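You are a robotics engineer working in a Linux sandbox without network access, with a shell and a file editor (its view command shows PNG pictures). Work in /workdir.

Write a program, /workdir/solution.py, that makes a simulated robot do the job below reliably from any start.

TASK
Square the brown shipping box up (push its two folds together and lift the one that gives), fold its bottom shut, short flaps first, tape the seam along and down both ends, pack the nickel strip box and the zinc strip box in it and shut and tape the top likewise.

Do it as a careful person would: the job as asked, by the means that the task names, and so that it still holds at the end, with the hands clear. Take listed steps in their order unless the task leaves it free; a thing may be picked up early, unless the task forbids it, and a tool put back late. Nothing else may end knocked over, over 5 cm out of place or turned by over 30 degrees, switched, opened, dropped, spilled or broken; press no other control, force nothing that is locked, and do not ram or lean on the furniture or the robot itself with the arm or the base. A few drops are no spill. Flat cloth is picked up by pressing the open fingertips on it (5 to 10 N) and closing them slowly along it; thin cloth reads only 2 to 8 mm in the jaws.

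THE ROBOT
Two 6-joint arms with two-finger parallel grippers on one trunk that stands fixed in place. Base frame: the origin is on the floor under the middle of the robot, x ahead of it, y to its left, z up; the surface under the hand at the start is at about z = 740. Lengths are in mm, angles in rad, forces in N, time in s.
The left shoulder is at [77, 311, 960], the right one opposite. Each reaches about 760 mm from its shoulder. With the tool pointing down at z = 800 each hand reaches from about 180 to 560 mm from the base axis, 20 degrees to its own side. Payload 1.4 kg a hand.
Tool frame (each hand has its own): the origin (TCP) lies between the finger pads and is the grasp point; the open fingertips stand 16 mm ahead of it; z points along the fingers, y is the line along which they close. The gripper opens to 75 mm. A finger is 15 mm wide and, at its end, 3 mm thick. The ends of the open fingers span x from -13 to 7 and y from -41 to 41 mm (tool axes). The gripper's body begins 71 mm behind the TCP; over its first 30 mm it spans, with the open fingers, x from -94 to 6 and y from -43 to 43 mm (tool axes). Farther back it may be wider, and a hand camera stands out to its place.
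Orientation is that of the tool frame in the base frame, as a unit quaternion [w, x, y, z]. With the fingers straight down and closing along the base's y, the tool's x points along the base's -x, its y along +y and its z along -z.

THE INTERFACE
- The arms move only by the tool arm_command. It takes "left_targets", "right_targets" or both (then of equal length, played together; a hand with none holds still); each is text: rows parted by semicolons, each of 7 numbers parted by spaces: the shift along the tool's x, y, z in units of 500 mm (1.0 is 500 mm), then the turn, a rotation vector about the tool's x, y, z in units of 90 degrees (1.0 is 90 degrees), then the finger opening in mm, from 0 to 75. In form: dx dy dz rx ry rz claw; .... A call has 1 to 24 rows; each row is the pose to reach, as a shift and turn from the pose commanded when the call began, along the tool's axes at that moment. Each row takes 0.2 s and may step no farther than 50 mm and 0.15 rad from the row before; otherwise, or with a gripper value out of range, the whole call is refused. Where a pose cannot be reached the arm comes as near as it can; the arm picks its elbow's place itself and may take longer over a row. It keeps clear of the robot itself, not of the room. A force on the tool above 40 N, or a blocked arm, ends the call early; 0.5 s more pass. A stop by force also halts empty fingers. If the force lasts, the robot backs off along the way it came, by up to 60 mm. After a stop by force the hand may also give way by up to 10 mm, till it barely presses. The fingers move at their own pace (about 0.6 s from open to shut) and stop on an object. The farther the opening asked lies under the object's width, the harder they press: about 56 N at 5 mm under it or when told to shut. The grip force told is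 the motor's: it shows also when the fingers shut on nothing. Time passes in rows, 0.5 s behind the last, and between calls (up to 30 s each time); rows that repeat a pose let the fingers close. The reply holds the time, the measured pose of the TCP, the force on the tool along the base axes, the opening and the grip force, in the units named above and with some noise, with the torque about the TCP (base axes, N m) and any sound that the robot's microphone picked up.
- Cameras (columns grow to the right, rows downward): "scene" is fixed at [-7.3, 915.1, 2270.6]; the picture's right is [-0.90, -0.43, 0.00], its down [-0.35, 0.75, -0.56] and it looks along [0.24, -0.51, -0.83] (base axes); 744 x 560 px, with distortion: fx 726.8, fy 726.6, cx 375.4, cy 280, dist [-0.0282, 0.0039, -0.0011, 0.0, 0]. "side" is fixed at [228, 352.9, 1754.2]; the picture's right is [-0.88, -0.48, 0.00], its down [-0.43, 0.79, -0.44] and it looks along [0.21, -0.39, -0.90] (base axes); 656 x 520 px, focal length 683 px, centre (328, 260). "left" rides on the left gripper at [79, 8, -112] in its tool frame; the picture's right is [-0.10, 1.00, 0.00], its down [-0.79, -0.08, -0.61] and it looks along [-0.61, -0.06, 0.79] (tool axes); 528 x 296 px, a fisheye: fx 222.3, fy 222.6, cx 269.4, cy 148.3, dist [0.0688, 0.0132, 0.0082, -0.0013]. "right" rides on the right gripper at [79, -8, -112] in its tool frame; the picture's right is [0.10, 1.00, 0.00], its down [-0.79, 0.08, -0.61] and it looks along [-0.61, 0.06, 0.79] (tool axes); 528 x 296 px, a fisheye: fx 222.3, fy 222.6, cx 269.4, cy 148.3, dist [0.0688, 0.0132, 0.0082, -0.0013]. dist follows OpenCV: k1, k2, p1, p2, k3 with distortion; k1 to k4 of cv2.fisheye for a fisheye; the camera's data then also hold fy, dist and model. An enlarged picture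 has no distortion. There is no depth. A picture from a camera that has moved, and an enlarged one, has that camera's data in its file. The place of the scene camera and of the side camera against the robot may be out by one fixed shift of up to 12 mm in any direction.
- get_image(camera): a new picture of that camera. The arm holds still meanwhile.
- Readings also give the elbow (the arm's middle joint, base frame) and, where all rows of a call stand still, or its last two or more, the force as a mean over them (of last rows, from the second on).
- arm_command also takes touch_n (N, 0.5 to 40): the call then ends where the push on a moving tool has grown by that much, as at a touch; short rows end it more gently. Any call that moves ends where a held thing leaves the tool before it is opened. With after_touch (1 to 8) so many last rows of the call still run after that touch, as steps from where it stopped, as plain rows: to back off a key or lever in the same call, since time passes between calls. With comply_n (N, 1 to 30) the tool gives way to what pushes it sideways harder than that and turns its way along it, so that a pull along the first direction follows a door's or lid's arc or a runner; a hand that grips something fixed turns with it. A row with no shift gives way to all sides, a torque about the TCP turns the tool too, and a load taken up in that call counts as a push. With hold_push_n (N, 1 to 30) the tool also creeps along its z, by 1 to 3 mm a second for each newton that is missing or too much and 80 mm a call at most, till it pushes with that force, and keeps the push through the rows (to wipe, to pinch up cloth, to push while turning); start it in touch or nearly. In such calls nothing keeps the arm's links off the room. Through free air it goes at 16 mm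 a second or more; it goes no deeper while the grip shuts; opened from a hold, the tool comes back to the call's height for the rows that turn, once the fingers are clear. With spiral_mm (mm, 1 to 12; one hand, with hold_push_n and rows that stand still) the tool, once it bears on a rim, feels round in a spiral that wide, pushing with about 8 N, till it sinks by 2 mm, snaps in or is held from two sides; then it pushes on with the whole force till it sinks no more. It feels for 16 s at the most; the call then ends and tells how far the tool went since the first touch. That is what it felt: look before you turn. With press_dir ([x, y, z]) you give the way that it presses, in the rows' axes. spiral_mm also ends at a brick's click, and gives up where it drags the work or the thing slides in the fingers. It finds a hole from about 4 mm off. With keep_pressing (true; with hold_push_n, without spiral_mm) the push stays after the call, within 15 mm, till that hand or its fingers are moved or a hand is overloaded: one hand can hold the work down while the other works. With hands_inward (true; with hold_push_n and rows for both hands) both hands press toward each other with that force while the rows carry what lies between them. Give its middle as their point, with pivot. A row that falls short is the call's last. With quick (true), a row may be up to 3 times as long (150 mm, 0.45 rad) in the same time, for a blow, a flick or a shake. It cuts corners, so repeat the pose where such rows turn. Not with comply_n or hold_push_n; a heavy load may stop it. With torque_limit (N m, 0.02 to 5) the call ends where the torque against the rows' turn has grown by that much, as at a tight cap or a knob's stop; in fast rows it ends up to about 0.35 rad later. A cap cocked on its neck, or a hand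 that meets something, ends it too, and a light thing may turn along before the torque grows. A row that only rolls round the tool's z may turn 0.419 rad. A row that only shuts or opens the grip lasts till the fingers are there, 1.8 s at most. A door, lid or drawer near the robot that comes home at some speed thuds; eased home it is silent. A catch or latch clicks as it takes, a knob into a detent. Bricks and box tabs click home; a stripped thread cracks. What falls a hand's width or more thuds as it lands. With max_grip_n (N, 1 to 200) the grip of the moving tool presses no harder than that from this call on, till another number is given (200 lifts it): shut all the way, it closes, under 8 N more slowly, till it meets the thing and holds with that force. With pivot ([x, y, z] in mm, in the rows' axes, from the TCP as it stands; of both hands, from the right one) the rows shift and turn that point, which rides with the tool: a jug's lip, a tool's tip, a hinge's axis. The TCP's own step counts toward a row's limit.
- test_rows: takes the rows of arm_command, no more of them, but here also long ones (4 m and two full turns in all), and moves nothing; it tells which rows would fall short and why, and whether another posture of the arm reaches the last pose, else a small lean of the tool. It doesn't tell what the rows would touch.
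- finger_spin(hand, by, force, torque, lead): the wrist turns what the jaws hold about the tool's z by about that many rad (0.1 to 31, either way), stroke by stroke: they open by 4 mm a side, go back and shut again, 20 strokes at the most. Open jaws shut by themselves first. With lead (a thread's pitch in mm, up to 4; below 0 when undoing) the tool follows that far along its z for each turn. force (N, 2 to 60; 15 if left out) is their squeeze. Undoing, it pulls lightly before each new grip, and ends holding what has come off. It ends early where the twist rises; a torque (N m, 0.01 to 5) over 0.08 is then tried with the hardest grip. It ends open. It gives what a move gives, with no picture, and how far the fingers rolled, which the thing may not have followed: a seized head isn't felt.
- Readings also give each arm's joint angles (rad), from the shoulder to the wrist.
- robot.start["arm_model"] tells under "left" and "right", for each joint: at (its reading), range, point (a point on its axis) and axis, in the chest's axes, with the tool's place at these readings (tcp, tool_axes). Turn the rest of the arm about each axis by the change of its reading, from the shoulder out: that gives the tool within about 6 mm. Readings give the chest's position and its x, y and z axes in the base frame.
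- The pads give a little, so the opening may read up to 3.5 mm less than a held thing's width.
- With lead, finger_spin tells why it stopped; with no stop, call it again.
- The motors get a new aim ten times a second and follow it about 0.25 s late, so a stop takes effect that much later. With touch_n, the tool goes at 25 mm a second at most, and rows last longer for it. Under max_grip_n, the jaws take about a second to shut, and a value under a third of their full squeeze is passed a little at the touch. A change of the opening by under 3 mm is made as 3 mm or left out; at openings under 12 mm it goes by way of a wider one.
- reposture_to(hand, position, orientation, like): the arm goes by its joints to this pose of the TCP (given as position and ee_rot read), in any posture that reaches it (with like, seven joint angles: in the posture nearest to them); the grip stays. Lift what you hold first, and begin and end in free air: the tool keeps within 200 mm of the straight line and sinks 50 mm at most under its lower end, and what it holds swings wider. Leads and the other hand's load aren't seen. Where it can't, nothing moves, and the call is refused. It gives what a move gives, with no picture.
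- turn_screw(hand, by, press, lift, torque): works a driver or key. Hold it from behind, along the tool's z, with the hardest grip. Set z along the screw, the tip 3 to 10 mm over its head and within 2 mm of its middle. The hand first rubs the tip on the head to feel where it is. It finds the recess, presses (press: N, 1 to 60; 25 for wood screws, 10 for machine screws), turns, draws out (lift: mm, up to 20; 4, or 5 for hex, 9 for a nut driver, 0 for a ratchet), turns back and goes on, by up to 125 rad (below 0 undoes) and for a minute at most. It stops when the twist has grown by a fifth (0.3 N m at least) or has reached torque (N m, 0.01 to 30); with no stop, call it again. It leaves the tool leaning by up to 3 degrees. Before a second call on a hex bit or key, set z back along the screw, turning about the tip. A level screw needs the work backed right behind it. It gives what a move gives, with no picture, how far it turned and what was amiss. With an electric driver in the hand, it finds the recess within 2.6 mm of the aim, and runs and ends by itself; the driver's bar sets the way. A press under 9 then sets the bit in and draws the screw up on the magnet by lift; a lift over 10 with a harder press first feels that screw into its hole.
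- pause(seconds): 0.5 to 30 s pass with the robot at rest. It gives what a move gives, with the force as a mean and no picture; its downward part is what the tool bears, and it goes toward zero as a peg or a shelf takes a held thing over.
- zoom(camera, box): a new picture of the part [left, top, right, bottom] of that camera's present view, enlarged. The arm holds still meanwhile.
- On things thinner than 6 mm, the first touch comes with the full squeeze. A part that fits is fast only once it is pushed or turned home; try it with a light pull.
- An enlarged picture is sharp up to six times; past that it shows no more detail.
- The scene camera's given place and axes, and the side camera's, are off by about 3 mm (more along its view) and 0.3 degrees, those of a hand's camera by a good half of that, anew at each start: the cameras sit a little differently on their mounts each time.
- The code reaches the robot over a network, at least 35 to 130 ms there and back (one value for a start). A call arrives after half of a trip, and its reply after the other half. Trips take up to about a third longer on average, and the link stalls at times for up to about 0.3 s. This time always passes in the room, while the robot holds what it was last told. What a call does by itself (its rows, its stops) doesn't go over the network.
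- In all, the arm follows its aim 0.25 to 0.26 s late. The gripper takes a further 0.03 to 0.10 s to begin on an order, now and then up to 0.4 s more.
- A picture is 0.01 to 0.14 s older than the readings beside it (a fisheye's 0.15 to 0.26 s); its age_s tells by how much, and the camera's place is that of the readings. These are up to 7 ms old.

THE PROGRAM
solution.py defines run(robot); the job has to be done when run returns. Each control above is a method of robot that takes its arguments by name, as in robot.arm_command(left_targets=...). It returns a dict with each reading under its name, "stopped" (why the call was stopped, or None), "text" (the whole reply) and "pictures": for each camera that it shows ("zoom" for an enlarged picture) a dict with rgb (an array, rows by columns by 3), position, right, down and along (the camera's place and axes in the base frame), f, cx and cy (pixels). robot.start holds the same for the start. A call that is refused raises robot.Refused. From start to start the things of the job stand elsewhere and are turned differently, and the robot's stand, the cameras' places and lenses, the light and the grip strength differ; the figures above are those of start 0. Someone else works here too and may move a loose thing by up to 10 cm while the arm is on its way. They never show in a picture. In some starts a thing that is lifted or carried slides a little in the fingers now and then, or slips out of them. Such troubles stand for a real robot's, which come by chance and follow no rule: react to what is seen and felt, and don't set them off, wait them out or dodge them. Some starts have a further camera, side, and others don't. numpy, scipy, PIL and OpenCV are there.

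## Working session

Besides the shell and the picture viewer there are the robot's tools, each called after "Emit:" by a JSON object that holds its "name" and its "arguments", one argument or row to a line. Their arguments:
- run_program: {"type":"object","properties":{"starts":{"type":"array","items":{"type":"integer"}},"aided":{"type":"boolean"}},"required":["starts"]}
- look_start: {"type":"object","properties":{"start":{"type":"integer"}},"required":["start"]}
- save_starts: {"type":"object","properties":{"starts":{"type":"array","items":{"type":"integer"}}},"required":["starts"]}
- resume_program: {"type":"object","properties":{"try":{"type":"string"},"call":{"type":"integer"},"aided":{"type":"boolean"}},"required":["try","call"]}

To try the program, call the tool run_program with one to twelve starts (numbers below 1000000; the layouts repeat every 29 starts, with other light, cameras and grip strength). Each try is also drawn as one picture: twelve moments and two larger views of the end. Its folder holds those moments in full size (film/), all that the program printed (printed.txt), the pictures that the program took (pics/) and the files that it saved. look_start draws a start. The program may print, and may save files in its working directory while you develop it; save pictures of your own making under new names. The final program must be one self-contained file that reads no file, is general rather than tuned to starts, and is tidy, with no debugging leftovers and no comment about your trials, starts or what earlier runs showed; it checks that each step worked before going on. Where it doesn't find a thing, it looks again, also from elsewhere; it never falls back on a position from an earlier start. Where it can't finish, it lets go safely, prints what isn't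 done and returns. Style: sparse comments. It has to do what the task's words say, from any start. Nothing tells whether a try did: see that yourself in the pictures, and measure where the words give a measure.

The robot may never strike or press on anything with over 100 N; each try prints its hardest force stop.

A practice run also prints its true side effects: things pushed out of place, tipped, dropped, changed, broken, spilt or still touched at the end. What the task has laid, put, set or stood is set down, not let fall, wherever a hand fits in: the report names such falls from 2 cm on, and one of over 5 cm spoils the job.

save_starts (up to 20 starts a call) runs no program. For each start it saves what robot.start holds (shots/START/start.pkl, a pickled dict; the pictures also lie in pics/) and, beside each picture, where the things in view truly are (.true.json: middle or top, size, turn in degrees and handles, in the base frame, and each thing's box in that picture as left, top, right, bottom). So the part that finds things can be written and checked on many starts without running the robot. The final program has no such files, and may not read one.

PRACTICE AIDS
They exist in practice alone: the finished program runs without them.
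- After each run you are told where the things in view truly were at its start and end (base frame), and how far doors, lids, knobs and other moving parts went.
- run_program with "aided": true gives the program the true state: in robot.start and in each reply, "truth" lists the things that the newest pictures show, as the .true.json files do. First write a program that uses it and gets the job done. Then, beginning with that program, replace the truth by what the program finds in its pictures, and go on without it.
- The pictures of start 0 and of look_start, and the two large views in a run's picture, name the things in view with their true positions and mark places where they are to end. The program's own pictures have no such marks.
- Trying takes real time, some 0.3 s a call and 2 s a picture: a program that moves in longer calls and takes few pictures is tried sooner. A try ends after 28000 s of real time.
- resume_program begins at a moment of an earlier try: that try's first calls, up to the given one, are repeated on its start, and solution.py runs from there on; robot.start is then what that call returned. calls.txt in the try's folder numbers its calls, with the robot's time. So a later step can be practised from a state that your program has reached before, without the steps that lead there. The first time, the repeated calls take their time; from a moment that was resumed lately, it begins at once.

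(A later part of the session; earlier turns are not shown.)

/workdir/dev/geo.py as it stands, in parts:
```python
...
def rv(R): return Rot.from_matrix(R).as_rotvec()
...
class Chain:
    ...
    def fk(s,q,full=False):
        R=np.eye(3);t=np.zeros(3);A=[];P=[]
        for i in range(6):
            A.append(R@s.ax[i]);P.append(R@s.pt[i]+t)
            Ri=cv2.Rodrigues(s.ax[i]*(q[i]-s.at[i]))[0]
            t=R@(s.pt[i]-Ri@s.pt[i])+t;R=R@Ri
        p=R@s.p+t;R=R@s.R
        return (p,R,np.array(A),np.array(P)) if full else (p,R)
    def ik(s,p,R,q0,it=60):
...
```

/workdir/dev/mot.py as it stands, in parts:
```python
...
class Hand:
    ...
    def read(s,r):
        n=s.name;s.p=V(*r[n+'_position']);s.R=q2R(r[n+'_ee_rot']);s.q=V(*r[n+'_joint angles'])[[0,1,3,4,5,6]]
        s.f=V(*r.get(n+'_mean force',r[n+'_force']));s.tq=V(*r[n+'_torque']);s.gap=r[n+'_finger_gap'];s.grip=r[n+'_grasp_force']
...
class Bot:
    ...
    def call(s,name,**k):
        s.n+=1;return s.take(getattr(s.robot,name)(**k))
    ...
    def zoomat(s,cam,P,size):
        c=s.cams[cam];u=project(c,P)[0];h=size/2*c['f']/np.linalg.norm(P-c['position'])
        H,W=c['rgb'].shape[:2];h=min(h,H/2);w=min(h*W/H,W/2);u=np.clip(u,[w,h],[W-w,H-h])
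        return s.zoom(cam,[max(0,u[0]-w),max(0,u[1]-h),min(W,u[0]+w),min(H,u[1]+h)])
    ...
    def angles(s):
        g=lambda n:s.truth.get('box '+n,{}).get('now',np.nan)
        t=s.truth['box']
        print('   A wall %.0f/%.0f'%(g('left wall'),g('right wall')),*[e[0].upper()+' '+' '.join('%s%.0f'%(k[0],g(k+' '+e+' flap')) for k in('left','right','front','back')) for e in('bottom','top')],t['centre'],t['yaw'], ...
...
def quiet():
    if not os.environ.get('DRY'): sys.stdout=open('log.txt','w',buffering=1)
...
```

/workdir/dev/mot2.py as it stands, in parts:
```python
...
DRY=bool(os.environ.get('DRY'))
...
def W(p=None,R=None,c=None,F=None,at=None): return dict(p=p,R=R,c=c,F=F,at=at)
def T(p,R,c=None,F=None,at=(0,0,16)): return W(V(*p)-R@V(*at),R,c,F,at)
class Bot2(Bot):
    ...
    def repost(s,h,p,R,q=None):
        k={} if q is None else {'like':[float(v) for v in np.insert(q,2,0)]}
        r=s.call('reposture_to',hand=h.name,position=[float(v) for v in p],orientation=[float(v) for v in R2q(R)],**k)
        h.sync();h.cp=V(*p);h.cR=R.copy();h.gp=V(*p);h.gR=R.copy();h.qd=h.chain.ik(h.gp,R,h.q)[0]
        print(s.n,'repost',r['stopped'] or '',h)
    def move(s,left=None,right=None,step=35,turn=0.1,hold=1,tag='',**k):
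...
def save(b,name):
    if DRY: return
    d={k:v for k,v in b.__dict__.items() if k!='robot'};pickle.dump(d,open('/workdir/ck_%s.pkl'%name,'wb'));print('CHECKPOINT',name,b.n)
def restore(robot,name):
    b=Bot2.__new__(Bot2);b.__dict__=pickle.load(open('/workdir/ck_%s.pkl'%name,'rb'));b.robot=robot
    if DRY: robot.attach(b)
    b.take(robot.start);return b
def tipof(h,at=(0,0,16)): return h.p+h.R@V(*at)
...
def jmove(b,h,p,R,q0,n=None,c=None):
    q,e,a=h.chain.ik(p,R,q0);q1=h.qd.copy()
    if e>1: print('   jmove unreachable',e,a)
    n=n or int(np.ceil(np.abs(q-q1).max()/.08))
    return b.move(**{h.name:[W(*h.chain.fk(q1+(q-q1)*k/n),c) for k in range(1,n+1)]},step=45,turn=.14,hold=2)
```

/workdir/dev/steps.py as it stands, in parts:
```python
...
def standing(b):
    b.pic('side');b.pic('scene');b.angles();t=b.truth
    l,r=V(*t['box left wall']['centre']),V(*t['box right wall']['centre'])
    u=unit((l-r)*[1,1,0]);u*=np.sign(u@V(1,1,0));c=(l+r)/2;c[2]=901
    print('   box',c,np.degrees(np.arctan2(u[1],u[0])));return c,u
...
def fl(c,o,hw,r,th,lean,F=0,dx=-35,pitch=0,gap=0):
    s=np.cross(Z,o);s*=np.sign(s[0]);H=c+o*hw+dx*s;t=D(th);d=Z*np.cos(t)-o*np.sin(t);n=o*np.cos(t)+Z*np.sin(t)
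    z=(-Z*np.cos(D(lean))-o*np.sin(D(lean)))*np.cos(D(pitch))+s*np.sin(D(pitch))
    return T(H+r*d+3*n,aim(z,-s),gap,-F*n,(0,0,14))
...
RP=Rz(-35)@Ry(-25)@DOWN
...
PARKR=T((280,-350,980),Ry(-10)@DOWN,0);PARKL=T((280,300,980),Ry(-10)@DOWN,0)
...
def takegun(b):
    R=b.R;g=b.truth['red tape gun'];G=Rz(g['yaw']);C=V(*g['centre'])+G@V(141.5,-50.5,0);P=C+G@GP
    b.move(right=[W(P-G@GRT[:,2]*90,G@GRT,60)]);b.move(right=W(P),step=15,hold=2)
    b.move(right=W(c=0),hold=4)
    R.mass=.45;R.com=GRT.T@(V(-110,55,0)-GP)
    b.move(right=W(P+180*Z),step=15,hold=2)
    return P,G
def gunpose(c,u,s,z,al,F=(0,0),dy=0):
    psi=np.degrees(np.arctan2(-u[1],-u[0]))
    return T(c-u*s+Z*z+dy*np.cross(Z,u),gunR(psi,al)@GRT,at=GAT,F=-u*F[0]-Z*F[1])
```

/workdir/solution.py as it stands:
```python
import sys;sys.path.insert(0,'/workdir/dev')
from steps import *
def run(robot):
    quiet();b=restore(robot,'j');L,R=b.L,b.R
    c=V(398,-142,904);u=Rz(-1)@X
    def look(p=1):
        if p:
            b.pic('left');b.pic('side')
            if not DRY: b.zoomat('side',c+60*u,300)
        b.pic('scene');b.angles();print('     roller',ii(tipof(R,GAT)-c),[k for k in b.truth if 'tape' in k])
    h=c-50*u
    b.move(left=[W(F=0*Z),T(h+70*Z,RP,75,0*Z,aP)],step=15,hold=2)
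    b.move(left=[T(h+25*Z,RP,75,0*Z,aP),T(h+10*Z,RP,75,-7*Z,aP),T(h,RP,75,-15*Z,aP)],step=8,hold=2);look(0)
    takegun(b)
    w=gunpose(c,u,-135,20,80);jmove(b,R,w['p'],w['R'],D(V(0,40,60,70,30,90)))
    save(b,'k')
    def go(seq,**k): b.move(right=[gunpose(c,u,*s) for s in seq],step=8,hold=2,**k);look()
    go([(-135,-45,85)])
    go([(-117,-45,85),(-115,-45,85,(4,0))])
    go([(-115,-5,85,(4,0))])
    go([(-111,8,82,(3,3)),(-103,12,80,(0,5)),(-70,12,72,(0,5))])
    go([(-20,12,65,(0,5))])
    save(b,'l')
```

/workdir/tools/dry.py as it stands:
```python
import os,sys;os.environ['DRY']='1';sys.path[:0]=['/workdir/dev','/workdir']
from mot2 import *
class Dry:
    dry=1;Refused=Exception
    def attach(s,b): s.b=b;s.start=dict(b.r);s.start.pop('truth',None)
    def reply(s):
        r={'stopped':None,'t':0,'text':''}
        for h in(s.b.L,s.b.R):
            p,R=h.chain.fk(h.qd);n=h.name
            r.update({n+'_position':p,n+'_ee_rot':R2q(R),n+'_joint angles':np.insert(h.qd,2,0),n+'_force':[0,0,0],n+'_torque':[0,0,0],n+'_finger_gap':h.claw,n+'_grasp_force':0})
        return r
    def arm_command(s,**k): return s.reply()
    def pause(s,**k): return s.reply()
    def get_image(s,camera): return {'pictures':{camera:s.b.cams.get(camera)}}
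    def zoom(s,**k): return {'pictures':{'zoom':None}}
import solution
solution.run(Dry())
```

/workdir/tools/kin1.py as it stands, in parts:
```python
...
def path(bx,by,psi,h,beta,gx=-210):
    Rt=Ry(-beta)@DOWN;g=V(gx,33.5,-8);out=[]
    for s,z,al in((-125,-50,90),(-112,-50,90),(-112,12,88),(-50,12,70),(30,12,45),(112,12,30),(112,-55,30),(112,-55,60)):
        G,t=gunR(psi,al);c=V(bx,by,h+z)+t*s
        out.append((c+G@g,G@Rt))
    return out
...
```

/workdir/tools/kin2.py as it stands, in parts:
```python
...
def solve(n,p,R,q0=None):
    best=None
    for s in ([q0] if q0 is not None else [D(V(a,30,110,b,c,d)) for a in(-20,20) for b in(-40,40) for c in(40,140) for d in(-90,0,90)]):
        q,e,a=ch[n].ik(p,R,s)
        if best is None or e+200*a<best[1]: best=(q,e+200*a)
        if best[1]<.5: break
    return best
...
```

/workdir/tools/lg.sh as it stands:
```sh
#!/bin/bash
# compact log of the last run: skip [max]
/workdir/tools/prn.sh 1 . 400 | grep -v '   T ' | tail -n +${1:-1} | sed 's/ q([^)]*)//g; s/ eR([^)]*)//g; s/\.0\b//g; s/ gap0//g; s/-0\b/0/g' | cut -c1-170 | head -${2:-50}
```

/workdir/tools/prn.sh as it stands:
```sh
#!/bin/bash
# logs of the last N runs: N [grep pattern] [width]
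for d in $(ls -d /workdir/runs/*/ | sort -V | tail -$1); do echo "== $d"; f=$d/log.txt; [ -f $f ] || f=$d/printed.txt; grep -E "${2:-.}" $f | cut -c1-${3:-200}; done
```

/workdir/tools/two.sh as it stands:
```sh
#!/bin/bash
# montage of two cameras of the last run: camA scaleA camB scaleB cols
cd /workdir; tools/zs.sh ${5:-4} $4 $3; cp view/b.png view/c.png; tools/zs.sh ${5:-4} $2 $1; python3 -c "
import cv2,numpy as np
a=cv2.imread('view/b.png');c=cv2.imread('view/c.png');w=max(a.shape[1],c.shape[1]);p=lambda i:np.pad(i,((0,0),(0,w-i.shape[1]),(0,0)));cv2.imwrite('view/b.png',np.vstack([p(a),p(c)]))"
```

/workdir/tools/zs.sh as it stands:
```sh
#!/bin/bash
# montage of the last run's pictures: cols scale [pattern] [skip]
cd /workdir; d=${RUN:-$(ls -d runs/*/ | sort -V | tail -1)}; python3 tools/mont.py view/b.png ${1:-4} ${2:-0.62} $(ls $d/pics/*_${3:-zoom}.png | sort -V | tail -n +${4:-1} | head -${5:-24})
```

View /workdir/view/b.png

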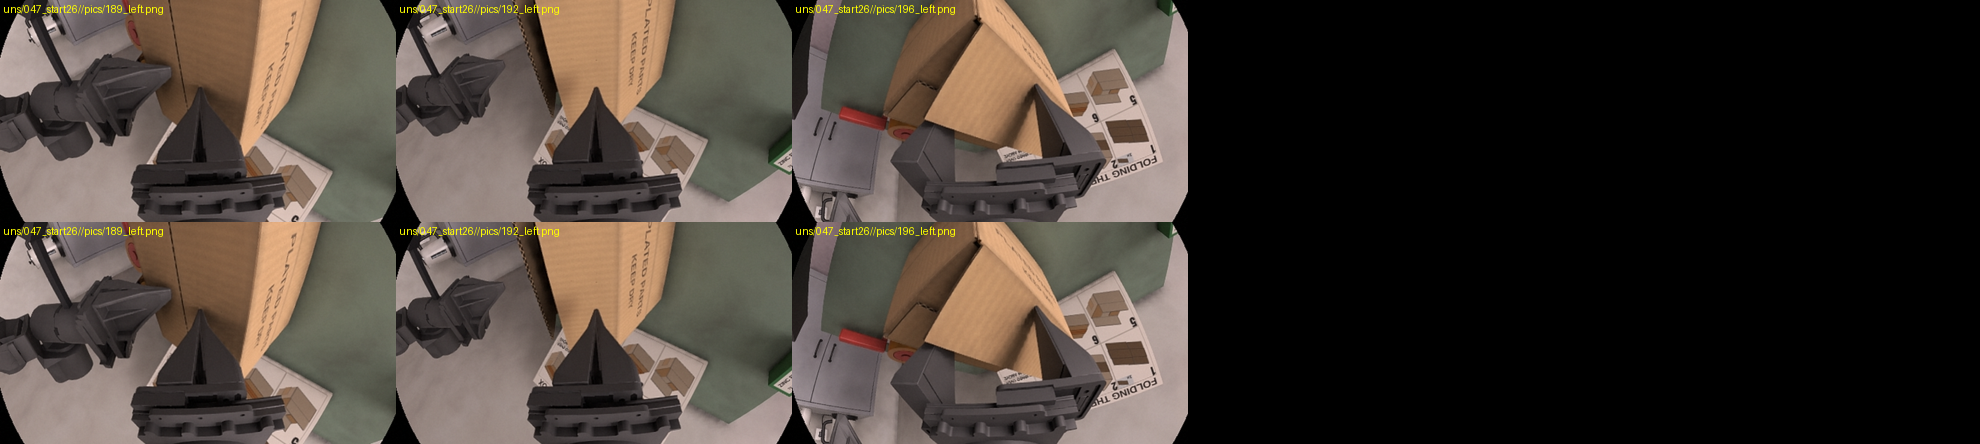

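```bash
cd /workdir; sed -i "s/b=restore(robot,'j');/b=restore(robot,'j');b.n=156;/" solution.py
```

```text
(no output)
```

Emit:
{"name": "resume_program", "arguments": {
  "try": "047_start26",
  "call": 156,
  "aided": true
}}

```text
start 26: the program ran to its end; ended at 305 s after 34 calls; force stops 0; side effects: ct carton right bottom is still touched; ct carton front bottom is still touched; ct gun is still touched; ct carton back bottom is still touched; picture: runs/048_start26/film.png
truly, at the start (base frame, mm): brown shipping box middle [350.0, -105.0, 742.0], turned -90.0 degrees; nickel strip box middle [361.0, 136.0, 758.0], turned 115.0 degrees; brown shipping box inside top [310.0, -105.0, 813.0], turned -90.0 degrees; zinc strip box middle [473.0, 180.0, 758.0], turned 133.0 degrees; brown shipping box left bottom flap middle [273.0, -75.0, 748.0], turned to 0.0 degrees (shut 90.0, open 0.0); brown shipping box front bottom flap middle [269.0, -105.0, 742.0], turned to 0.0 degrees (shut 90.0, open 0.0); brown shipping box left wall middle [350.0, -75.0, 748.0], turned to 2.0 degrees (shut 90.0, open 0.0); brown shipping box back bottom flap middle [269.0, -245.0, 751.0], turned to 0.0 degrees (shut 90.0, open 0.0); brown shipping box back wall middle [350.0, -245.0, 751.0], turned to 178.0 degrees (shut 90.0, open 0.0); brown shipping box left top flap middle [427.0, -75.0, 748.0], turned to 0.0 degrees (shut 90.0, open 0.0); brown shipping box front top flap middle [431.0, -105.0, 742.0], turned to 0.0 degrees (shut 90.0, open 0.0); brown shipping box right bottom flap middle [273.0, -275.0, 744.0], turned to -0.0 degrees (shut 90.0, open 0.0); brown shipping box right wall middle [350.0, -275.0, 744.0], turned to 2.0 degrees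 (shut 90.0, open 0.0); brown shipping box back top flap middle [431.0, -245.0, 751.0], turned to 0.0 degrees (shut 90.0, open 0.0); brown shipping box right top flap middle [428.0, -275.0, 744.0], turned to -0.0 degrees (shut 90.0, open 0.0); red tape gun middle [389.0, -488.0, 769.0], turned 5.0 degrees
truly, at the end (base frame, mm): brown shipping box middle [399.0, -96.0, 856.0], turned 178.0 degrees; nickel strip box middle [246.0, 212.0, 758.0], turned 180.0 degrees; brown shipping box inside top [396.0, -168.0, 896.0], turned 178.0 degrees; zinc strip box middle [519.0, 223.0, 758.0], turned 179.0 degrees; brown shipping box right bottom flap middle [329.0, -164.0, 888.0], turned to 105.8 degrees (shut 90.0, open 0.0); brown shipping box front bottom flap middle [398.0, -123.0, 925.0], turned to 50.0 degrees (shut 90.0, open 0.0); red tape gun middle [471.0, -154.0, 1063.0], turned 1.0 degrees; brown shipping box right wall middle [295.0, -164.0, 856.0], turned to 90.8 degrees (shut 90.0, open 0.0); brown shipping box back bottom flap middle [396.0, -211.0, 924.0], turned to 53.0 degrees (shut 90.0, open 0.0); brown shipping box left bottom flap middle [463.0, -171.0, 900.0], turned to 87.7 degrees (shut 90.0, open 0.0); brown shipping box back wall middle [395.0, -240.0, 856.0], turned to 89.2 degrees (shut 90.0, open 0.0); brown shipping box right top flap middle [295.0, -163.0, 779.0], turned to -0.0 degrees (shut 90.0, open 0.0); brown shipping box front top flap middle [399.0, -95.0, 775.0], turned to -1.3 degrees (shut 90.0, open 0.0); brown shipping box left wall middle [499.0, -172.0, 857.0], turned to 90.8 degrees (shut 90.0, open 0.0); brown shipping box back top flap middle [395.0, -239.0, 775.0], turned to 1.3 degrees (shut 90.0, open 0.0); brown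 shipping box left top flap middle [499.0, -172.0, 779.0], turned to -0.0 degrees (shut 90.0, open 0.0)
truly, parts that move: brown shipping box left bottom flap turns from 90 (shut) to 0 (open) degrees: 0 at the start, 0 to 90 on the way, 87.7 at the end; brown shipping box front bottom flap turns from 90 (shut) to 0 (open) degrees: 0 at the start, -1.2 to 90.3 on the way, 50 at the end; brown shipping box left wall turns from 90 (shut) to 0 (open) degrees: 2 at the start, 2 to 90.8 on the way, 90.8 at the end; brown shipping box back bottom flap turns from 90 (shut) to 0 (open) degrees: 0 at the start, -1.3 to 90.3 on the way, 53 at the end; brown shipping box back wall turns from 90 (shut) to 0 (open) degrees: 178 at the start, 89.2 to 178 on the way, 89.2 at the end; brown shipping box left top flap turns from 90 (shut) to 0 (open) degrees: 0 at the start, 0 to 0 on the way, -0 at the end; brown shipping box front top flap turns from 90 (shut) to 0 (open) degrees: 0 at the start, -3.4 to 0.5 on the way, -1.3 at the end; brown shipping box right bottom flap turns from 90 (shut) to 0 (open) degrees: -0 at the start, -0 to 105.8 on the way, 105.8 at the end
```

```bash
cd /workdir; tools/lg.sh 1 70 | sed 's/ T l[-0-9]* r[-0-9]* f[-0-9]* b[-0-9]*//'; tools/two.sh zoom 0.6 left 0.75 5
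```

```text
== /workdir/runs/048_start26/
157  l p(344,-137,987) e(2,1,-2) f(-2,4,-1) gap75  
158  l p(338,-130,921) e(-4,7,3) f(1,-2,17) gap75  
   A wall 90/89 B l87 r100 f51 b51 [406, -87, 856] -179 90
     roller (72,-242,80) ['red tape gun']
160  r p(314,-510,848) e(0,1,0) f(-2,2,0) gap60  
161  r p(332,-505,761) e(-6,5,0) f(-1,0,4) gap60  
162  r p(335,-510,761) e(-2,-1,0) f(-2,0,5) gap22  
163  r p(338,-510,939) e(0,-1,-2) f(0,0,-7) gap22  
165  r p(530,-135,1127) e(-2,1,5) f(-8,3,-7) gap22  
CHECKPOINT k 165
166  r p(548,-135,1056) e(-2,1,0) f(1,-1,-3) gap22  
   A wall 89/89 B l87 r101 f51 b52 [406, -87, 856] -179 90
     roller (133,1,-45) ['red tape gun']
171  r p(532,-134,1051) e(3,2,-5) f(11,-3,-4) gap22  
   A wall 89/89 B l87 r101 f51 b52 [406, -87, 856] -179 90
     roller (124,2,-51) ['red tape gun']
176  r p(527,-134,1108) e(-2,2,12) f(-2,2,-4) gap22  
   A wall 89/89 B l87 r101 f50 b52 [406, -87, 856] -179 90
     roller (109,8,7) ['red tape gun']
181  r p(450,-134,1104) e(11,1,-8) f(11,-1,-1) gap22  
   A wall 90/90 B l87 r103 f51 b52 [406, -89, 856] -180 90
     roller (113,-6,12) ['red tape gun']
186  r p(421,-136,1101) e(55,-3,-6) f(12,0,-2) gap22  {'right hand out of reach, approached as far as the arm can': 'row 6 (row 6: the arm would meet the other arm; short
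   A wall 91/91 B l88 r106 f50 b53 [399, -96, 856] 178 90
     roller (103,-17,17) ['red tape gun']
CHECKPOINT l 190
```

View /workdir/view/b.png

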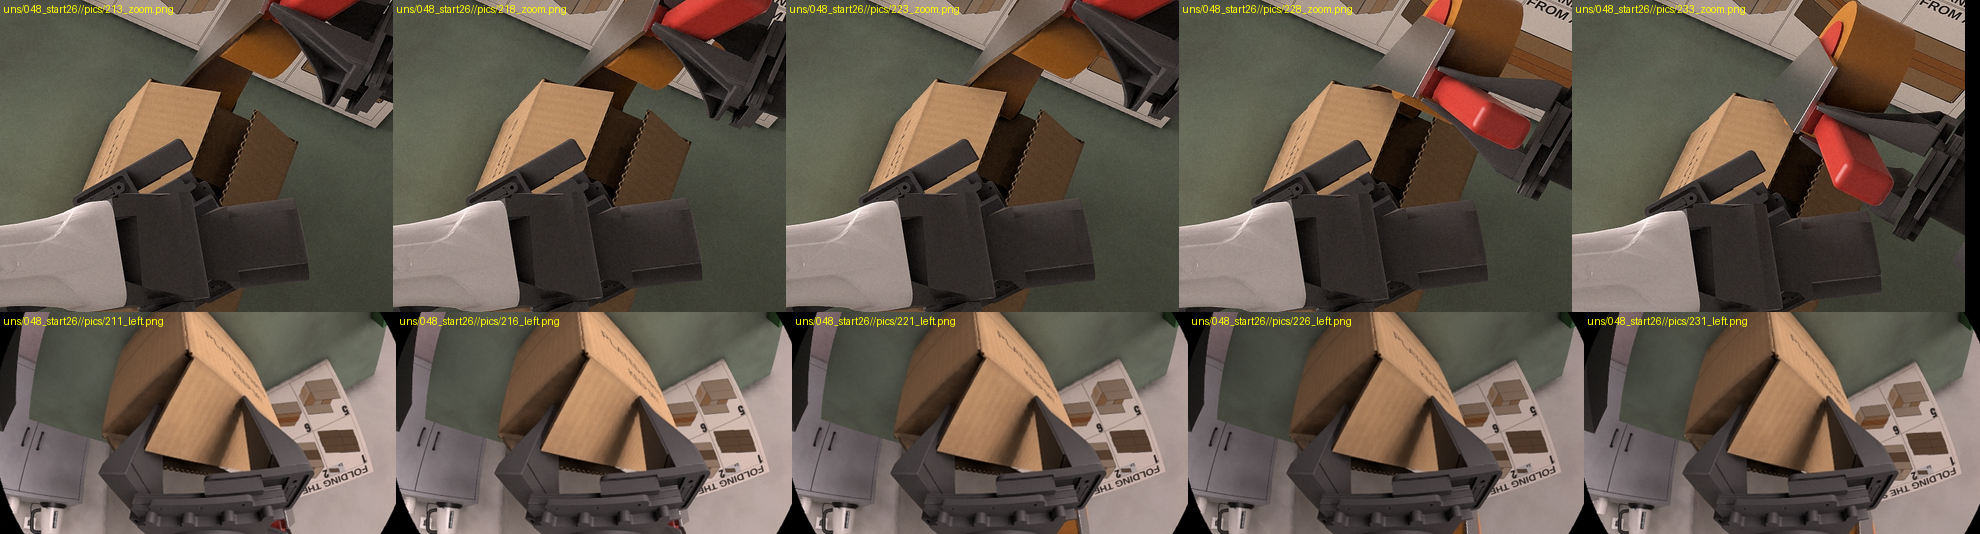

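```bash
cd /workdir; cat >> dev/steps.py <<'E'
def across(c,u,s,y,z,F=0,lean=55,yaw=0):
    v=np.cross(Z,u);R=Rz(yaw)@aim(-Z*np.cos(D(lean))-v*np.sin(D(lean)),-u)
    return T(c-u*s+v*y+Z*z,R,0,-F*Z,(0,-2.5,15))
E
cat > solution.py <<'E'
import sys;sys.path.insert(0,'/workdir/dev')
from steps import *
def run(robot):
    quiet();b=restore(robot,'j');b.n=156;L,R=b.L,b.R
    c=V(398,-142,904);u=Rz(-1)@X;v=np.cross(Z,u)
    def look(p=1):
        if p:
            b.pic('left');b.pic('side')
            if not DRY: b.zoomat('side',c+40*u,300)
        b.pic('scene');b.angles();print('     roller',ii(tipof(R,GAT)-c),[k for k in b.truth if 'tape' in k])
    b.move(left=[W(F=0*Z),T(c-40*u+80*Z,RP,75,0*Z,aP)],step=15)
    def go(seq,**k): b.move(left=[fl(c-2*Z,v,72,*s,dx=0,pitch=10) for s in seq],right=[fl(c-2*Z,-v,72,*s,dx=0,pitch=10) for s in seq],**k)
    go([(90,15,45,0)]);go([(58,40,45,0),(55,60,45,4),(52,75,45,6),(50,90,45,8)],step=8);b.call('pause',seconds=10);look(0)
    b.move(left=[fl(c-2*Z,v,72,54,t,45,0,dx=0,pitch=10) for t in(70,45)]+[across(c,u,75,10,65),across(c,u,75,-15,55)],step=15)
    b.move(left=[across(c,u,75,-15,35,2),across(c,u,75,-15,10,5),across(c,u,75,-15,0,8)],step=8,hold=2);look()
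    b.move(right=[W(F=0*Z),fl(c,-v,72,70,45,45,0,dx=0,pitch=10)],left=W(F=-14*Z),step=15);b.move(right=PARKR);look(0)
    takegun(b)
    w=gunpose(c,u,-135,20,80);jmove(b,R,w['p'],w['R'],D(V(0,40,60,70,30,90)))
    save(b,'k')
    def go(seq,**k): b.move(right=[gunpose(c,u,*s) for s in seq],step=8,hold=2,**k);look()
    go([(-135,-45,85),(-117,-45,85),(-115,-45,85,(4,0))])
    go([(-115,-5,85,(4,0))])
    go([(-111,8,82,(3,3)),(-103,12,80,(0,5)),(-70,12,72,(0,5))])
    go([(-10,12,65,(0,5))])
    save(b,'l')
E
python3 tools/dry.py | grep -E '!|rror'
```

```text
  ! 157 UNREACHABLE left x1 14 (352,-137,999) 0.02 (58,60,11,86,99,21)
  ! 158 UNREACHABLE left x9 460 (366,-120,999) 0.97 (51,118,2,88,87,27)
  ! 158 CLIPPED left x9 1 (366,-120,999) (51,119,1,89,87,28)
  ! 159 UNREACHABLE left x13 410 (397,-83,993) 1.12 (36,118,2,88,60,46)
  ! 159 CLIPPED left x13 4 (396,-110,915) (39,122,2,90,68,53)
  ! 162 UNREACHABLE left x14 378 (396,-96,952) 1.14 (38,118,2,88,61,47)
  ! 162 CLIPPED left x14 3 (396,-110,919) (39,121,2,90,66,52)
  ! 163 UNREACHABLE left x9 357 (323,-142,959) 1.22 (44,118,2,88,51,54)
  ! 163 CLIPPED left x9 4 (323,-142,911) (44,122,2,89,58,59)
  ! 167 UNREACHABLE left x8 312 (323,-142,911) 1.22 (44,118,2,88,51,54)
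  ! 167 CLIPPED left x8 6 (323,-142,911) (44,124,3,90,62,62)
```

Emit:
{"name": "resume_program", "arguments": {
  "try": "047_start26",
  "call": 156,
  "aided": true
}}

```text
start 26: the program ran to its end; ended at 333 s after 41 calls; force stops 0; side effects: ct carton front bottom is still touched; ct gun is still touched; picture: runs/049_start26/film.png
truly, at the start (base frame, mm): brown shipping box middle [350.0, -105.0, 742.0], turned -90.0 degrees; nickel strip box middle [361.0, 136.0, 758.0], turned 115.0 degrees; brown shipping box inside top [310.0, -105.0, 813.0], turned -90.0 degrees; zinc strip box middle [473.0, 180.0, 758.0], turned 133.0 degrees; brown shipping box left bottom flap middle [273.0, -75.0, 748.0], turned to 0.0 degrees (shut 90.0, open 0.0); brown shipping box front bottom flap middle [269.0, -105.0, 742.0], turned to 0.0 degrees (shut 90.0, open 0.0); brown shipping box left wall middle [350.0, -75.0, 748.0], turned to 2.0 degrees (shut 90.0, open 0.0); brown shipping box back bottom flap middle [269.0, -245.0, 751.0], turned to 0.0 degrees (shut 90.0, open 0.0); brown shipping box back wall middle [350.0, -245.0, 751.0], turned to 178.0 degrees (shut 90.0, open 0.0); brown shipping box left top flap middle [427.0, -75.0, 748.0], turned to 0.0 degrees (shut 90.0, open 0.0); brown shipping box front top flap middle [431.0, -105.0, 742.0], turned to 0.0 degrees (shut 90.0, open 0.0); brown shipping box right bottom flap middle [273.0, -275.0, 744.0], turned to -0.0 degrees (shut 90.0, open 0.0); brown shipping box right wall middle [350.0, -275.0, 744.0], turned to 2.0 degrees (shut 90.0, open 0.0); brown shipping box back top flap middle [431.0, -245.0, 751.0], turned to 0.0 degrees (shut 90.0, open 0.0); brown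 shipping box right top flap middle [428.0, -275.0, 744.0], turned to -0.0 degrees (shut 90.0, open 0.0); red tape gun middle [389.0, -488.0, 769.0], turned 5.0 degrees
truly, at the end (base frame, mm): brown shipping box middle [380.0, -98.0, 875.0], turned -180.0 degrees; nickel strip box middle [246.0, 212.0, 758.0], turned 180.0 degrees; brown shipping box inside top [370.0, -169.0, 914.0], turned -180.0 degrees; zinc strip box middle [519.0, 223.0, 758.0], turned 179.0 degrees; brown shipping box right bottom flap middle [305.0, -170.0, 900.0], turned to 90.0 degrees (shut 90.0, open 0.0); brown shipping box right wall middle [280.0, -170.0, 851.0], turned to 89.4 degrees (shut 90.0, open 0.0); red tape gun middle [434.0, -154.0, 1067.0], turned -1.0 degrees; brown shipping box front bottom flap middle [369.0, -133.0, 919.0], turned to 90.3 degrees (shut 90.0, open 0.0); brown shipping box back bottom flap middle [363.0, -213.0, 940.0], turned to 53.2 degrees (shut 90.0, open 0.0); brown shipping box right top flap middle [299.0, -169.0, 775.0], turned to -0.0 degrees (shut 90.0, open 0.0); brown shipping box back wall middle [379.0, -241.0, 875.0], turned to 90.6 degrees (shut 90.0, open 0.0); brown shipping box left bottom flap middle [433.0, -169.0, 931.0], turned to 90.0 degrees (shut 90.0, open 0.0); brown shipping box front top flap middle [399.0, -91.0, 797.0], turned to -10.3 degrees (shut 90.0, open 0.0); brown shipping box back top flap middle [398.0, -233.0, 797.0], turned to 12.8 degrees (shut 90.0, open 0.0); brown shipping box left wall middle [478.0, -169.0, 899.0], turned to 89.4 degrees (shut 90.0, open 0.0); brown shipping box left top flap middle [497.0, -169.0, 824.0], turned to 0.0 degrees (shut 90.0, open 0.0)
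truly, parts that move: brown shipping box left bottom flap turns from 90 (shut) to 0 (open) degrees: 0 at the start, 0 to 90 on the way, 90 at the end; brown shipping box front bottom flap turns from 90 (shut) to 0 (open) degrees: 0 at the start, 0 to 90.4 on the way, 90.3 at the end; brown shipping box left wall turns from 90 (shut) to 0 (open) degrees: 2 at the start, 2 to 89.4 on the way, 89.4 at the end; brown shipping box back bottom flap turns from 90 (shut) to 0 (open) degrees: 0 at the start, 0 to 90.3 on the way, 53.2 at the end; brown shipping box back wall turns from 90 (shut) to 0 (open) degrees: 178 at the start, 90.6 to 178 on the way, 90.6 at the end; brown shipping box left top flap turns from 90 (shut) to 0 (open) degrees: 0 at the start, 0 to 0 on the way, 0 at the end; brown shipping box front top flap turns from 90 (shut) to 0 (open) degrees: 0 at the start, -20.4 to 0 on the way, -10.3 at the end; brown shipping box right bottom flap turns from 90 (shut) to 0 (open) degrees: -0 at the start, -0 to 90.2 on the way, 90 at the end
```

```bash
cd /workdir; tools/lg.sh 1 70 | sed 's/ T l[-0-9]* r[-0-9]* f[-0-9]* b[-0-9]*//'; tools/two.sh zoom 0.6 left 0.75 5
```

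```text
== /workdir/runs/049_start26/
  ! 157 UNREACHABLE left x1 14 (352,-137,999) 0.02 (58,60,11,86,99,21)
157  l p(350,-129,1002) e(-2,9,3) f(-2,3,-2) gap75  
  ! 158 UNREACHABLE left x9 460 (366,-120,999) 0.97 (51,118,2,88,87,27)
  ! 158 CLIPPED left x9 1 (366,-120,999) (51,119,1,89,87,28)
158  l p(358,-145,912) e(-38,-64,-88) f(1,-1,22) r p(306,-313,996) e(-88,-109,-3) f(0,0,-1) stopped in row 11 (left hand): the arm was blocked (hand on something outside)
160  l p(367,-62,855) e(-30,48,-60) f(1,0,3) r p(389,-175,910) e(-6,-2,-4) f(0,-2,12)  
   A wall 90/89 B l90 r90 f50 b90 [410, -87, 856] -179 90
     roller (184,-55,-30) ['red tape gun']
163  l p(315,-124,952) e(-8,18,-13) f(-4,5,0)  
164  l p(314,-130,924) e(-9,12,13) f(-1,4,17)  
   A wall 89/89 B l90 r90 f90 b90 [410, -90, 856] -179 90
     roller (184,-58,-32) ['red tape gun']
169  l p(312,-130,919) e(-11,12,8) f(-1,0,20) r p(396,-178,962) e(1,-1,-3) f(-1,1,-2)  
170  r p(277,-350,996) e(0,0,0) f(3,0,3)  
   A wall 89/89 B l90 r90 f90 b53 [410, -93, 856] -179 90
     roller (74,-242,83) ['red tape gun']
172  r p(312,-513,848) e(-2,-1,1) f(-2,3,0) gap60  
173  r p(330,-507,761) e(-7,3,0) f(-1,0,4) gap60  
174  r p(334,-511,761) e(-3,-1,0) f(-2,0,5) gap22  
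175  r p(339,-511,940) e(2,-2,-1) f(0,0,-6) gap22  
177  r p(531,-134,1125) e(-1,2,3) f(-7,2,-6) gap22  
CHECKPOINT k 177
178  r p(530,-134,1052) e(1,2,-5) f(13,-4,-4) gap22  
   A wall 89/89 B l90 r90 f90 b53 [410, -94, 856] -179 90
     roller (126,2,-50) ['red tape gun']
183  r p(529,-134,1100) e(-1,2,4) f(-2,2,-6) gap22  
   A wall 89/89 B l90 r90 f90 b53 [408, -95, 858] -179 90
     roller (123,2,-2) ['red tape gun']
188  r p(451,-134,1096) e(11,1,-16) f(11,-2,-2) gap22  
   A wall 89/89 B l90 r90 f90 b53 [399, -96, 864] -179 90
     roller (111,-13,4) ['red tape gun']
193  r p(379,-136,1100) e(23,-3,-6) f(13,-1,-2) gap22  
   A wall 89/89 B l90 r90 f90 b53 [380, -98, 875] -180 90
     roller (81,-22,28) ['red tape gun']
CHECKPOINT l 197
```

View /workdir/view/b.png

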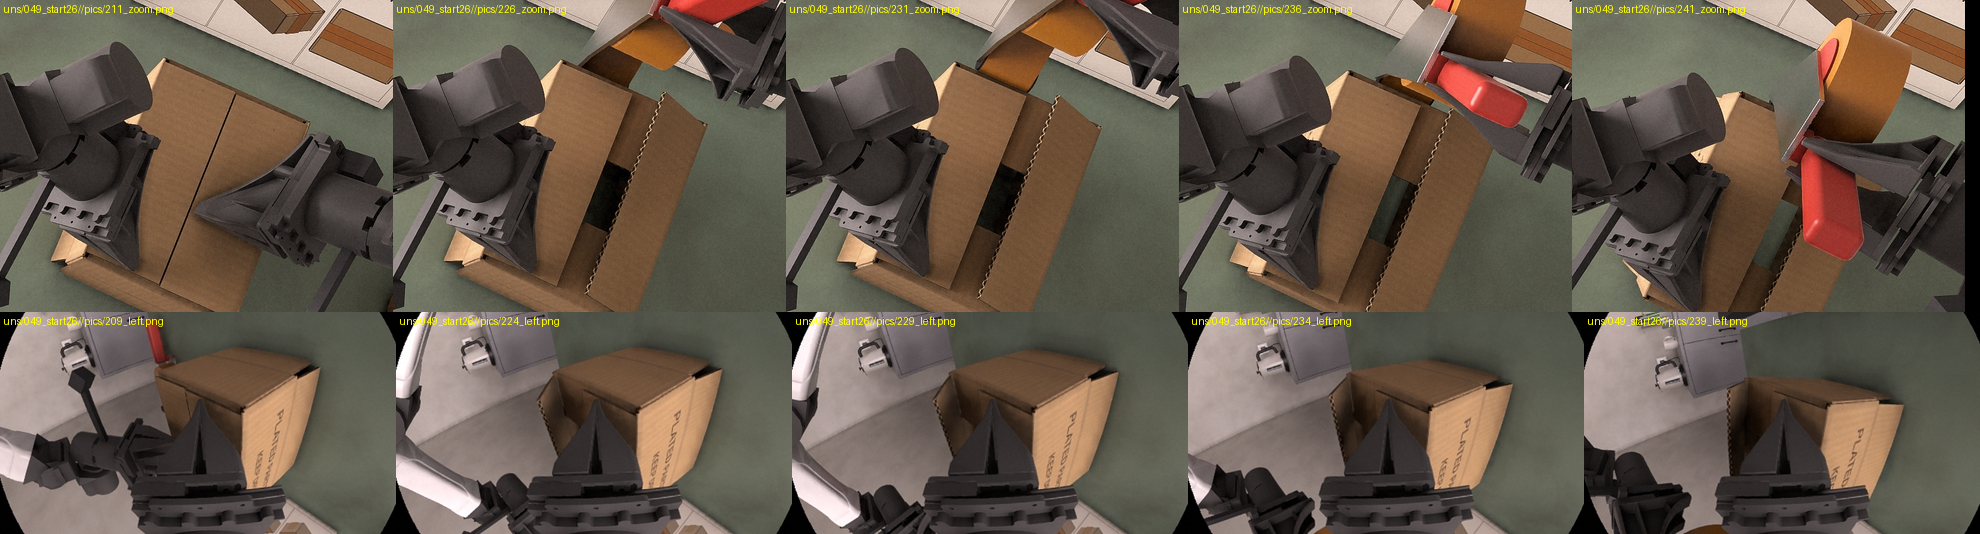

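```bash
cd /workdir; python3 - <<'E'
s=open('dev/geo.py').read()
i=s.index("    def ik(")
s=s[:i]+'''    def ik(s,p,R,q0,it=80):
        def err(q):
            pp,RR,A,P=s.fk(q,True)
            return np.r_[(p-pp)/200,rv(R@RR.T)],np.r_[np.cross(A,pp-P).T/200,A.T]
        lo=s.lo.copy();lo[2]=.2
        q=np.clip(np.array(q0,float),lo,s.hi);e,J=err(q);lam=1e-3
        for _ in range(it):
            if np.abs(e).max()<1e-4 or lam>30:break
            g=J.T@e;Jf=J*~(((q<=lo)&(g<0))|((q>=s.hi)&(g>0)))
            d=np.linalg.solve(Jf.T@Jf+lam*np.eye(6),Jf.T@e)
            q1=np.clip(q+d*min(1,.4/(np.abs(d).max()+1e-12)),lo,s.hi);e1,J1=err(q1)
            if e1@e1<e@e*.9999: q,e,J,lam=q1,e1,J1,max(lam/3,1e-4)
            else: lam*=8
        return q,np.linalg.norm(e[:3])*200,np.linalg.norm(e[3:])
'''
open('dev/geo.py','w').write(s)
E
cat >> dev/steps.py <<'E'
def longflaps(b,c,u,look):
    L,R=b.L,b.R;v=np.cross(Z,u)
    def P(sg,*s): return fl(c,sg*v,72,*s,dx=0,pitch=10)
    def go(seq,**k): b.move(left=[P(1,*s) for s in seq],right=[P(-1,*s) for s in seq],**k)
    prog=lambda:72-(tipof(L)-tipof(R))@v/2
    go([(95,-35,45,0)]);go([(68,-25,45,0),(64,-10,45,0)],step=15)
    go([(62,0,45,0),(62,15,45,5),(62,22,45,7)],step=6,hold=3);print('   prog',prog())
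    if prog()<20:
        go([(60,20,45,12)],step=6,hold=3)
        for k in range(60):
            if prog()>27 or DRY: break
            b.call('pause',seconds=4)
        print('   waited',4*k,prog())
    go([(60,35,45,7),(58,45,45,7),(55,60,45,6),(52,75,45,6),(50,90,45,7)],step=6);b.call('pause',seconds=12);look()
    m=(tipof(L)+tipof(R))/2;c=c+v*((m-c)@v);print('   seam',c);t=c+2*Z
    b.move(left=[P(1,54,a,45,0) for a in(70,45)]+[across(t,u,60,10,62),across(t,u,60,-20,52)],step=15)
    b.move(left=[across(t,u,60,-20,30,0),across(t,u,60,-20,10,4),across(t,u,60,-20,0,9)],step=8,hold=2);look()
    b.move(right=[W(F=0*Z),P(-1,70,45,45,0)],left=W(F=-13*Z),step=15);b.move(right=PARKR);look()
    return t
E
cat > solution.py <<'E'
import sys;sys.path.insert(0,'/workdir/dev')
from steps import *
def run(robot):
    quiet();b=restore(robot,'i');b.n=124;L,R=b.L,b.R
    if not DRY: b.repost(L,PARKL['p'],PARKL['R']);b.repost(R,PARKR['p'],PARKR['R'])
    def look(p=0):
        b.pic('side')
        if p:
            b.pic('left')
            if not DRY: b.zoomat('side',c+40*u,300)
        b.angles();print('     roller',ii(tipof(R,GAT)-c))
    c,u=standing(b)
    if DRY: c,u=V(398,-135,901),X
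    c[2]=902
    c=longflaps(b,c,u,look)
    takegun(b)
    if not DRY: t=b.truth['box'];u=Rz(t['yaw']-180)@X;c=V(*t['centre'])-72*np.cross(Z,u);c[2]=904;print(c,u)
    w=gunpose(c,u,-140,20,80);jmove(b,R,w['p'],w['R'],D(V(0,40,60,70,30,90)))
    b.c,b.u=c,u;save(b,'k')
    def go(seq,**k): b.move(right=[gunpose(c,u,*s) for s in seq],step=8,hold=2,**k);look(1)
    go([(-135,-45,85),(-117,-45,85),(-115,-45,85,(3,0))])
    go([(-115,-5,85,(3,0))])
    go([(-113,12,82,(2,0)),(-103,14,80,(0,3)),(-70,12,72,(0,5))])
    go([(-20,12,65,(0,5))])
    save(b,'l')
E
python3 tools/dry.py | grep -E '!|rror'
```

```text
(no output)
```

Emit:
{"name": "resume_program", "arguments": {
  "try": "044_start26",
  "call": 124,
  "aided": true
}}

```text
start 26: the program ran to its end; ended at 347 s after 54 calls; force stops 0; side effects: ct carton back bottom is still touched; ct gun is still touched; picture: runs/050_start26/film.png
truly, at the start (base frame, mm): brown shipping box middle [350.0, -105.0, 742.0], turned -90.0 degrees; nickel strip box middle [361.0, 136.0, 758.0], turned 115.0 degrees; brown shipping box inside top [310.0, -105.0, 813.0], turned -90.0 degrees; zinc strip box middle [473.0, 180.0, 758.0], turned 133.0 degrees; brown shipping box left bottom flap middle [273.0, -75.0, 748.0], turned to 0.0 degrees (shut 90.0, open 0.0); brown shipping box front bottom flap middle [269.0, -105.0, 742.0], turned to 0.0 degrees (shut 90.0, open 0.0); brown shipping box left wall middle [350.0, -75.0, 748.0], turned to 2.0 degrees (shut 90.0, open 0.0); brown shipping box back bottom flap middle [269.0, -245.0, 751.0], turned to 0.0 degrees (shut 90.0, open 0.0); brown shipping box back wall middle [350.0, -245.0, 751.0], turned to 178.0 degrees (shut 90.0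, open 0.0); brown shipping box left top flap middle [427.0, -75.0, 748.0], turned to 0.0 degrees (shut 90.0, open 0.0); brown shipping box front top flap middle [431.0, -105.0, 742.0], turned to 0.0 degrees (shut 90.0, open 0.0); brown shipping box right bottom flap middle [273.0, -275.0, 744.0], turned to -0.0 degrees (shut 90.0, open 0.0); brown shipping box right wall middle [350.0, -275.0, 744.0], turned to 2.0 degrees (shut 90.0, open 0.0); brown shipping box back top flap middle [431.0, -245.0, 751.0], turned to 0.0 degrees (shut 90.0, open 0.0); brown shipping box right top flap middle [428.0, -275.0, 744.0], turned to -0.0 degrees (shut 90.0, open 0.0); red tape gun middle [389.0, -488.0, 769.0], turned 5.0 degrees
truly, at the end (base frame, mm): brown shipping box middle [391.0, -63.0, 856.0], turned 180.0 degrees; nickel strip box middle [246.0, 212.0, 758.0], turned 180.0 degrees; brown shipping box inside top [391.0, -135.0, 896.0], turned 180.0 degrees; zinc strip box middle [519.0, 223.0, 758.0], turned 179.0 degrees; brown shipping box right bottom flap middle [328.0, -133.0, 898.0], turned to 90.0 degrees (shut 90.0, open 0.0); brown shipping box back bottom flap middle [397.0, -171.0, 902.0], turned to 90.3 degrees (shut 90.0, open 0.0); brown shipping box front bottom flap middle [391.0, -99.0, 907.0], turned to 82.6 degrees (shut 90.0, open 0.0); brown shipping box right wall middle [292.0, -135.0, 856.0], turned to 92.6 degrees (shut 90.0, open 0.0); red tape gun middle [428.0, -154.0, 1063.0], turned -6.0 degrees; brown shipping box back wall middle [397.0, -207.0, 856.0], turned to 87.4 degrees (shut 90.0, open 0.0); brown shipping box left bottom flap middle [461.0, -137.0, 898.0], turned to 90.1 degrees (shut 90.0, open 0.0); brown shipping box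 right top flap middle [292.0, -134.0, 779.0], turned to -0.0 degrees (shut 90.0, open 0.0); brown shipping box back top flap middle [397.0, -205.0, 775.0], turned to 3.1 degrees (shut 90.0, open 0.0); brown shipping box left wall middle [496.0, -136.0, 856.0], turned to 92.6 degrees (shut 90.0, open 0.0); brown shipping box front top flap middle [391.0, -63.0, 775.0], turned to 0.0 degrees (shut 90.0, open 0.0); brown shipping box left top flap middle [496.0, -136.0, 779.0], turned to -0.0 degrees (shut 90.0, open 0.0)
truly, parts that move: brown shipping box left bottom flap turns from 90 (shut) to 0 (open) degrees: 0 at the start, 0 to 90.1 on the way, 90.1 at the end; brown shipping box front bottom flap turns from 90 (shut) to 0 (open) degrees: 0 at the start, -1.2 to 90.3 on the way, 82.6 at the end; brown shipping box left wall turns from 90 (shut) to 0 (open) degrees: 2 at the start, 2 to 92.6 on the way, 92.6 at the end; brown shipping box back bottom flap turns from 90 (shut) to 0 (open) degrees: 0 at the start, -1.3 to 90.4 on the way, 90.3 at the end; brown shipping box back wall turns from 90 (shut) to 0 (open) degrees: 178 at the start, 87.4 to 178 on the way, 87.4 at the end; brown shipping box left top flap turns from 90 (shut) to 0 (open) degrees: 0 at the start, 0 to 0 on the way, -0 at the end; brown shipping box front top flap turns from 90 (shut) to 0 (open) degrees: 0 at the start, -4.8 to 1.1 on the way, 0 at the end; brown shipping box right bottom flap turns from 90 (shut) to 0 (open) degrees: -0 at the start, -0 to 90 on the way, 90 at the end
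```

```bash
cd /workdir; tools/lg.sh 8 70 | sed 's/ T l[-0-9]* r[-0-9]* f[-0-9]* b[-0-9]*//'; tools/two.sh zoom 0.6 left 0.75 4
```

```text
131  l p(394,-69,971) e(-1,5,1) f(-5,12,2) r p(390,-203,964) e(-1,-6,-6) f(4,-11,3)  
   prog 16.167771367816748
132  l p(394,-70,971) e(-2,1,2) f(3,9,7) r p(390,-202,964) e(-1,-3,-6) f(3,-11,4)  
   waited 60 27.244839238629048
148  l p(389,-108,925) e(-5,-5,11) f(1,3,16) r p(386,-165,911) e(-6,2,-4) f(2,-2,11)  
   A wall 87/90 B l90 r90 f90 b90 [405, -71, 856] 177 90
     roller (183,-53,-29)
   seam [ 395.95 -137.01  902.  ]
151  l p(334,-141,963) e(-2,1,0) f(-3,4,0)  
152  l p(334,-147,924) e(-2,-6,14) f(0,1,14)  
   A wall 87/91 B l90 r90 f81 b90 [404, -65, 856] 177 90
     roller (184,-50,-29)
154  l p(332,-147,922) e(-3,-6,12) f(-1,1,18) r p(392,-170,961) e(0,2,-2) f(0,2,-3)  
155  r p(276,-351,996) e(-1,-1,0) f(3,0,2)  
   A wall 87/91 B l90 r90 f81 b90 [403, -65, 856] 177 90
     roller (75,-250,86)
157  r p(313,-512,848) e(-1,0,0) f(-3,3,0) gap60  
158  r p(332,-505,761) e(-6,4,0) f(-1,0,5) gap60  
159  r p(336,-509,761) e(-2,0,0) f(-1,0,5) gap22  
160  r p(340,-510,938) e(2,-1,-3) f(0,0,-6) gap22  
[ 399.23 -137.9   904.  ] [ 1.   0.05  0.  ]
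162  r p(537,-136,1127) e(-1,1,5) f(-8,3,-7) gap22  
CHECKPOINT k 162
163  r p(532,-135,1050) e(2,1,-6) f(5,-1,-5) gap22  
   A wall 91/91 B l90 r90 f81 b90 [403, -66, 856] 177 90
     roller (118,-3,-51)
167  r p(533,-136,1090) e(2,1,-6) f(2,0,-7) gap22  
   A wall 91/91 B l90 r90 f81 b90 [403, -66, 856] 177 90
     roller (117,-3,-11)
171  r p(455,-134,1103) e(14,-2,-9) f(9,-2,0) gap22  
   A wall 91/91 B l90 r90 f81 b90 [403, -66, 856] 177 90
     roller (109,-16,10)
175  r p(381,-133,1103) e(14,-5,-4) f(5,-4,2) gap22  
   A wall 93/93 B l90 r90 f83 b90 [391, -63, 856] 180 90
     roller (57,-23,17)
CHECKPOINT l 178
```

View /workdir/view/b.png

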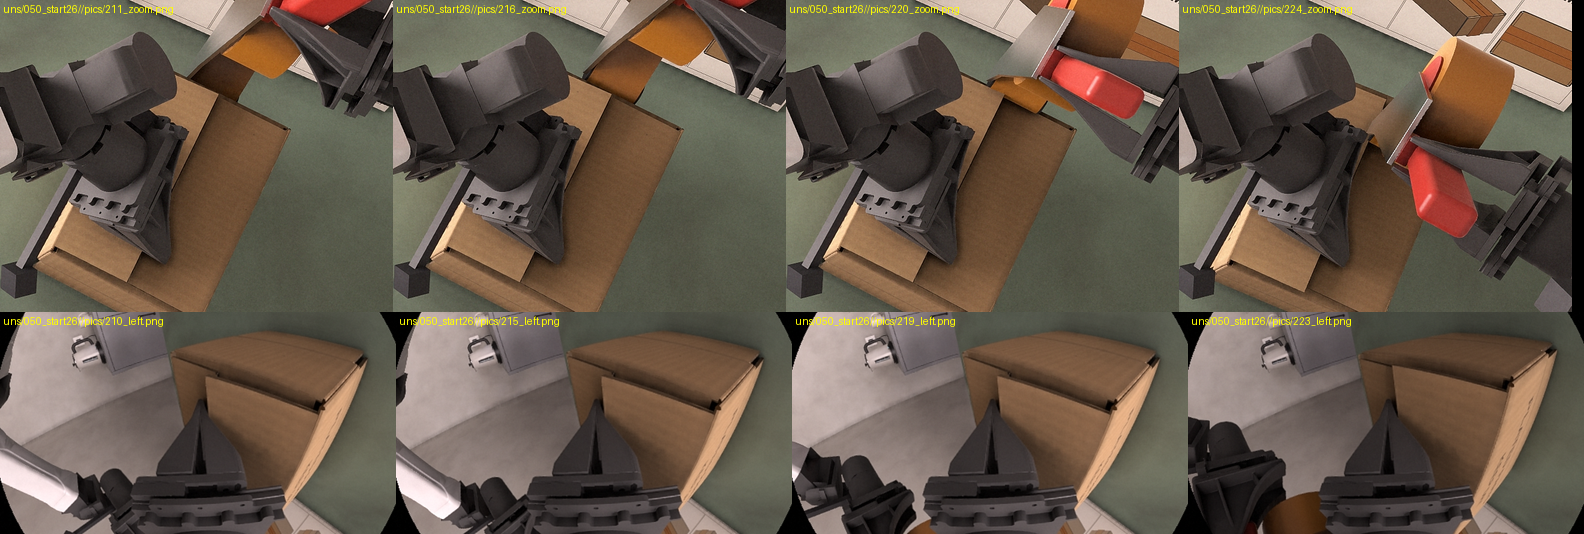

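```bash
cd /workdir; python3 -c "
from PIL import Image
im=Image.open('runs/050_start26/film.png');print(im.size)
w,h=im.size;im.crop((0,int(h*.55),w,h)).save('view/b.png')"; ls runs/050_start26/film | tail -3
```

```text
(1280, 1000)
09_321s.png
10_339s.png
11_347s.png
```

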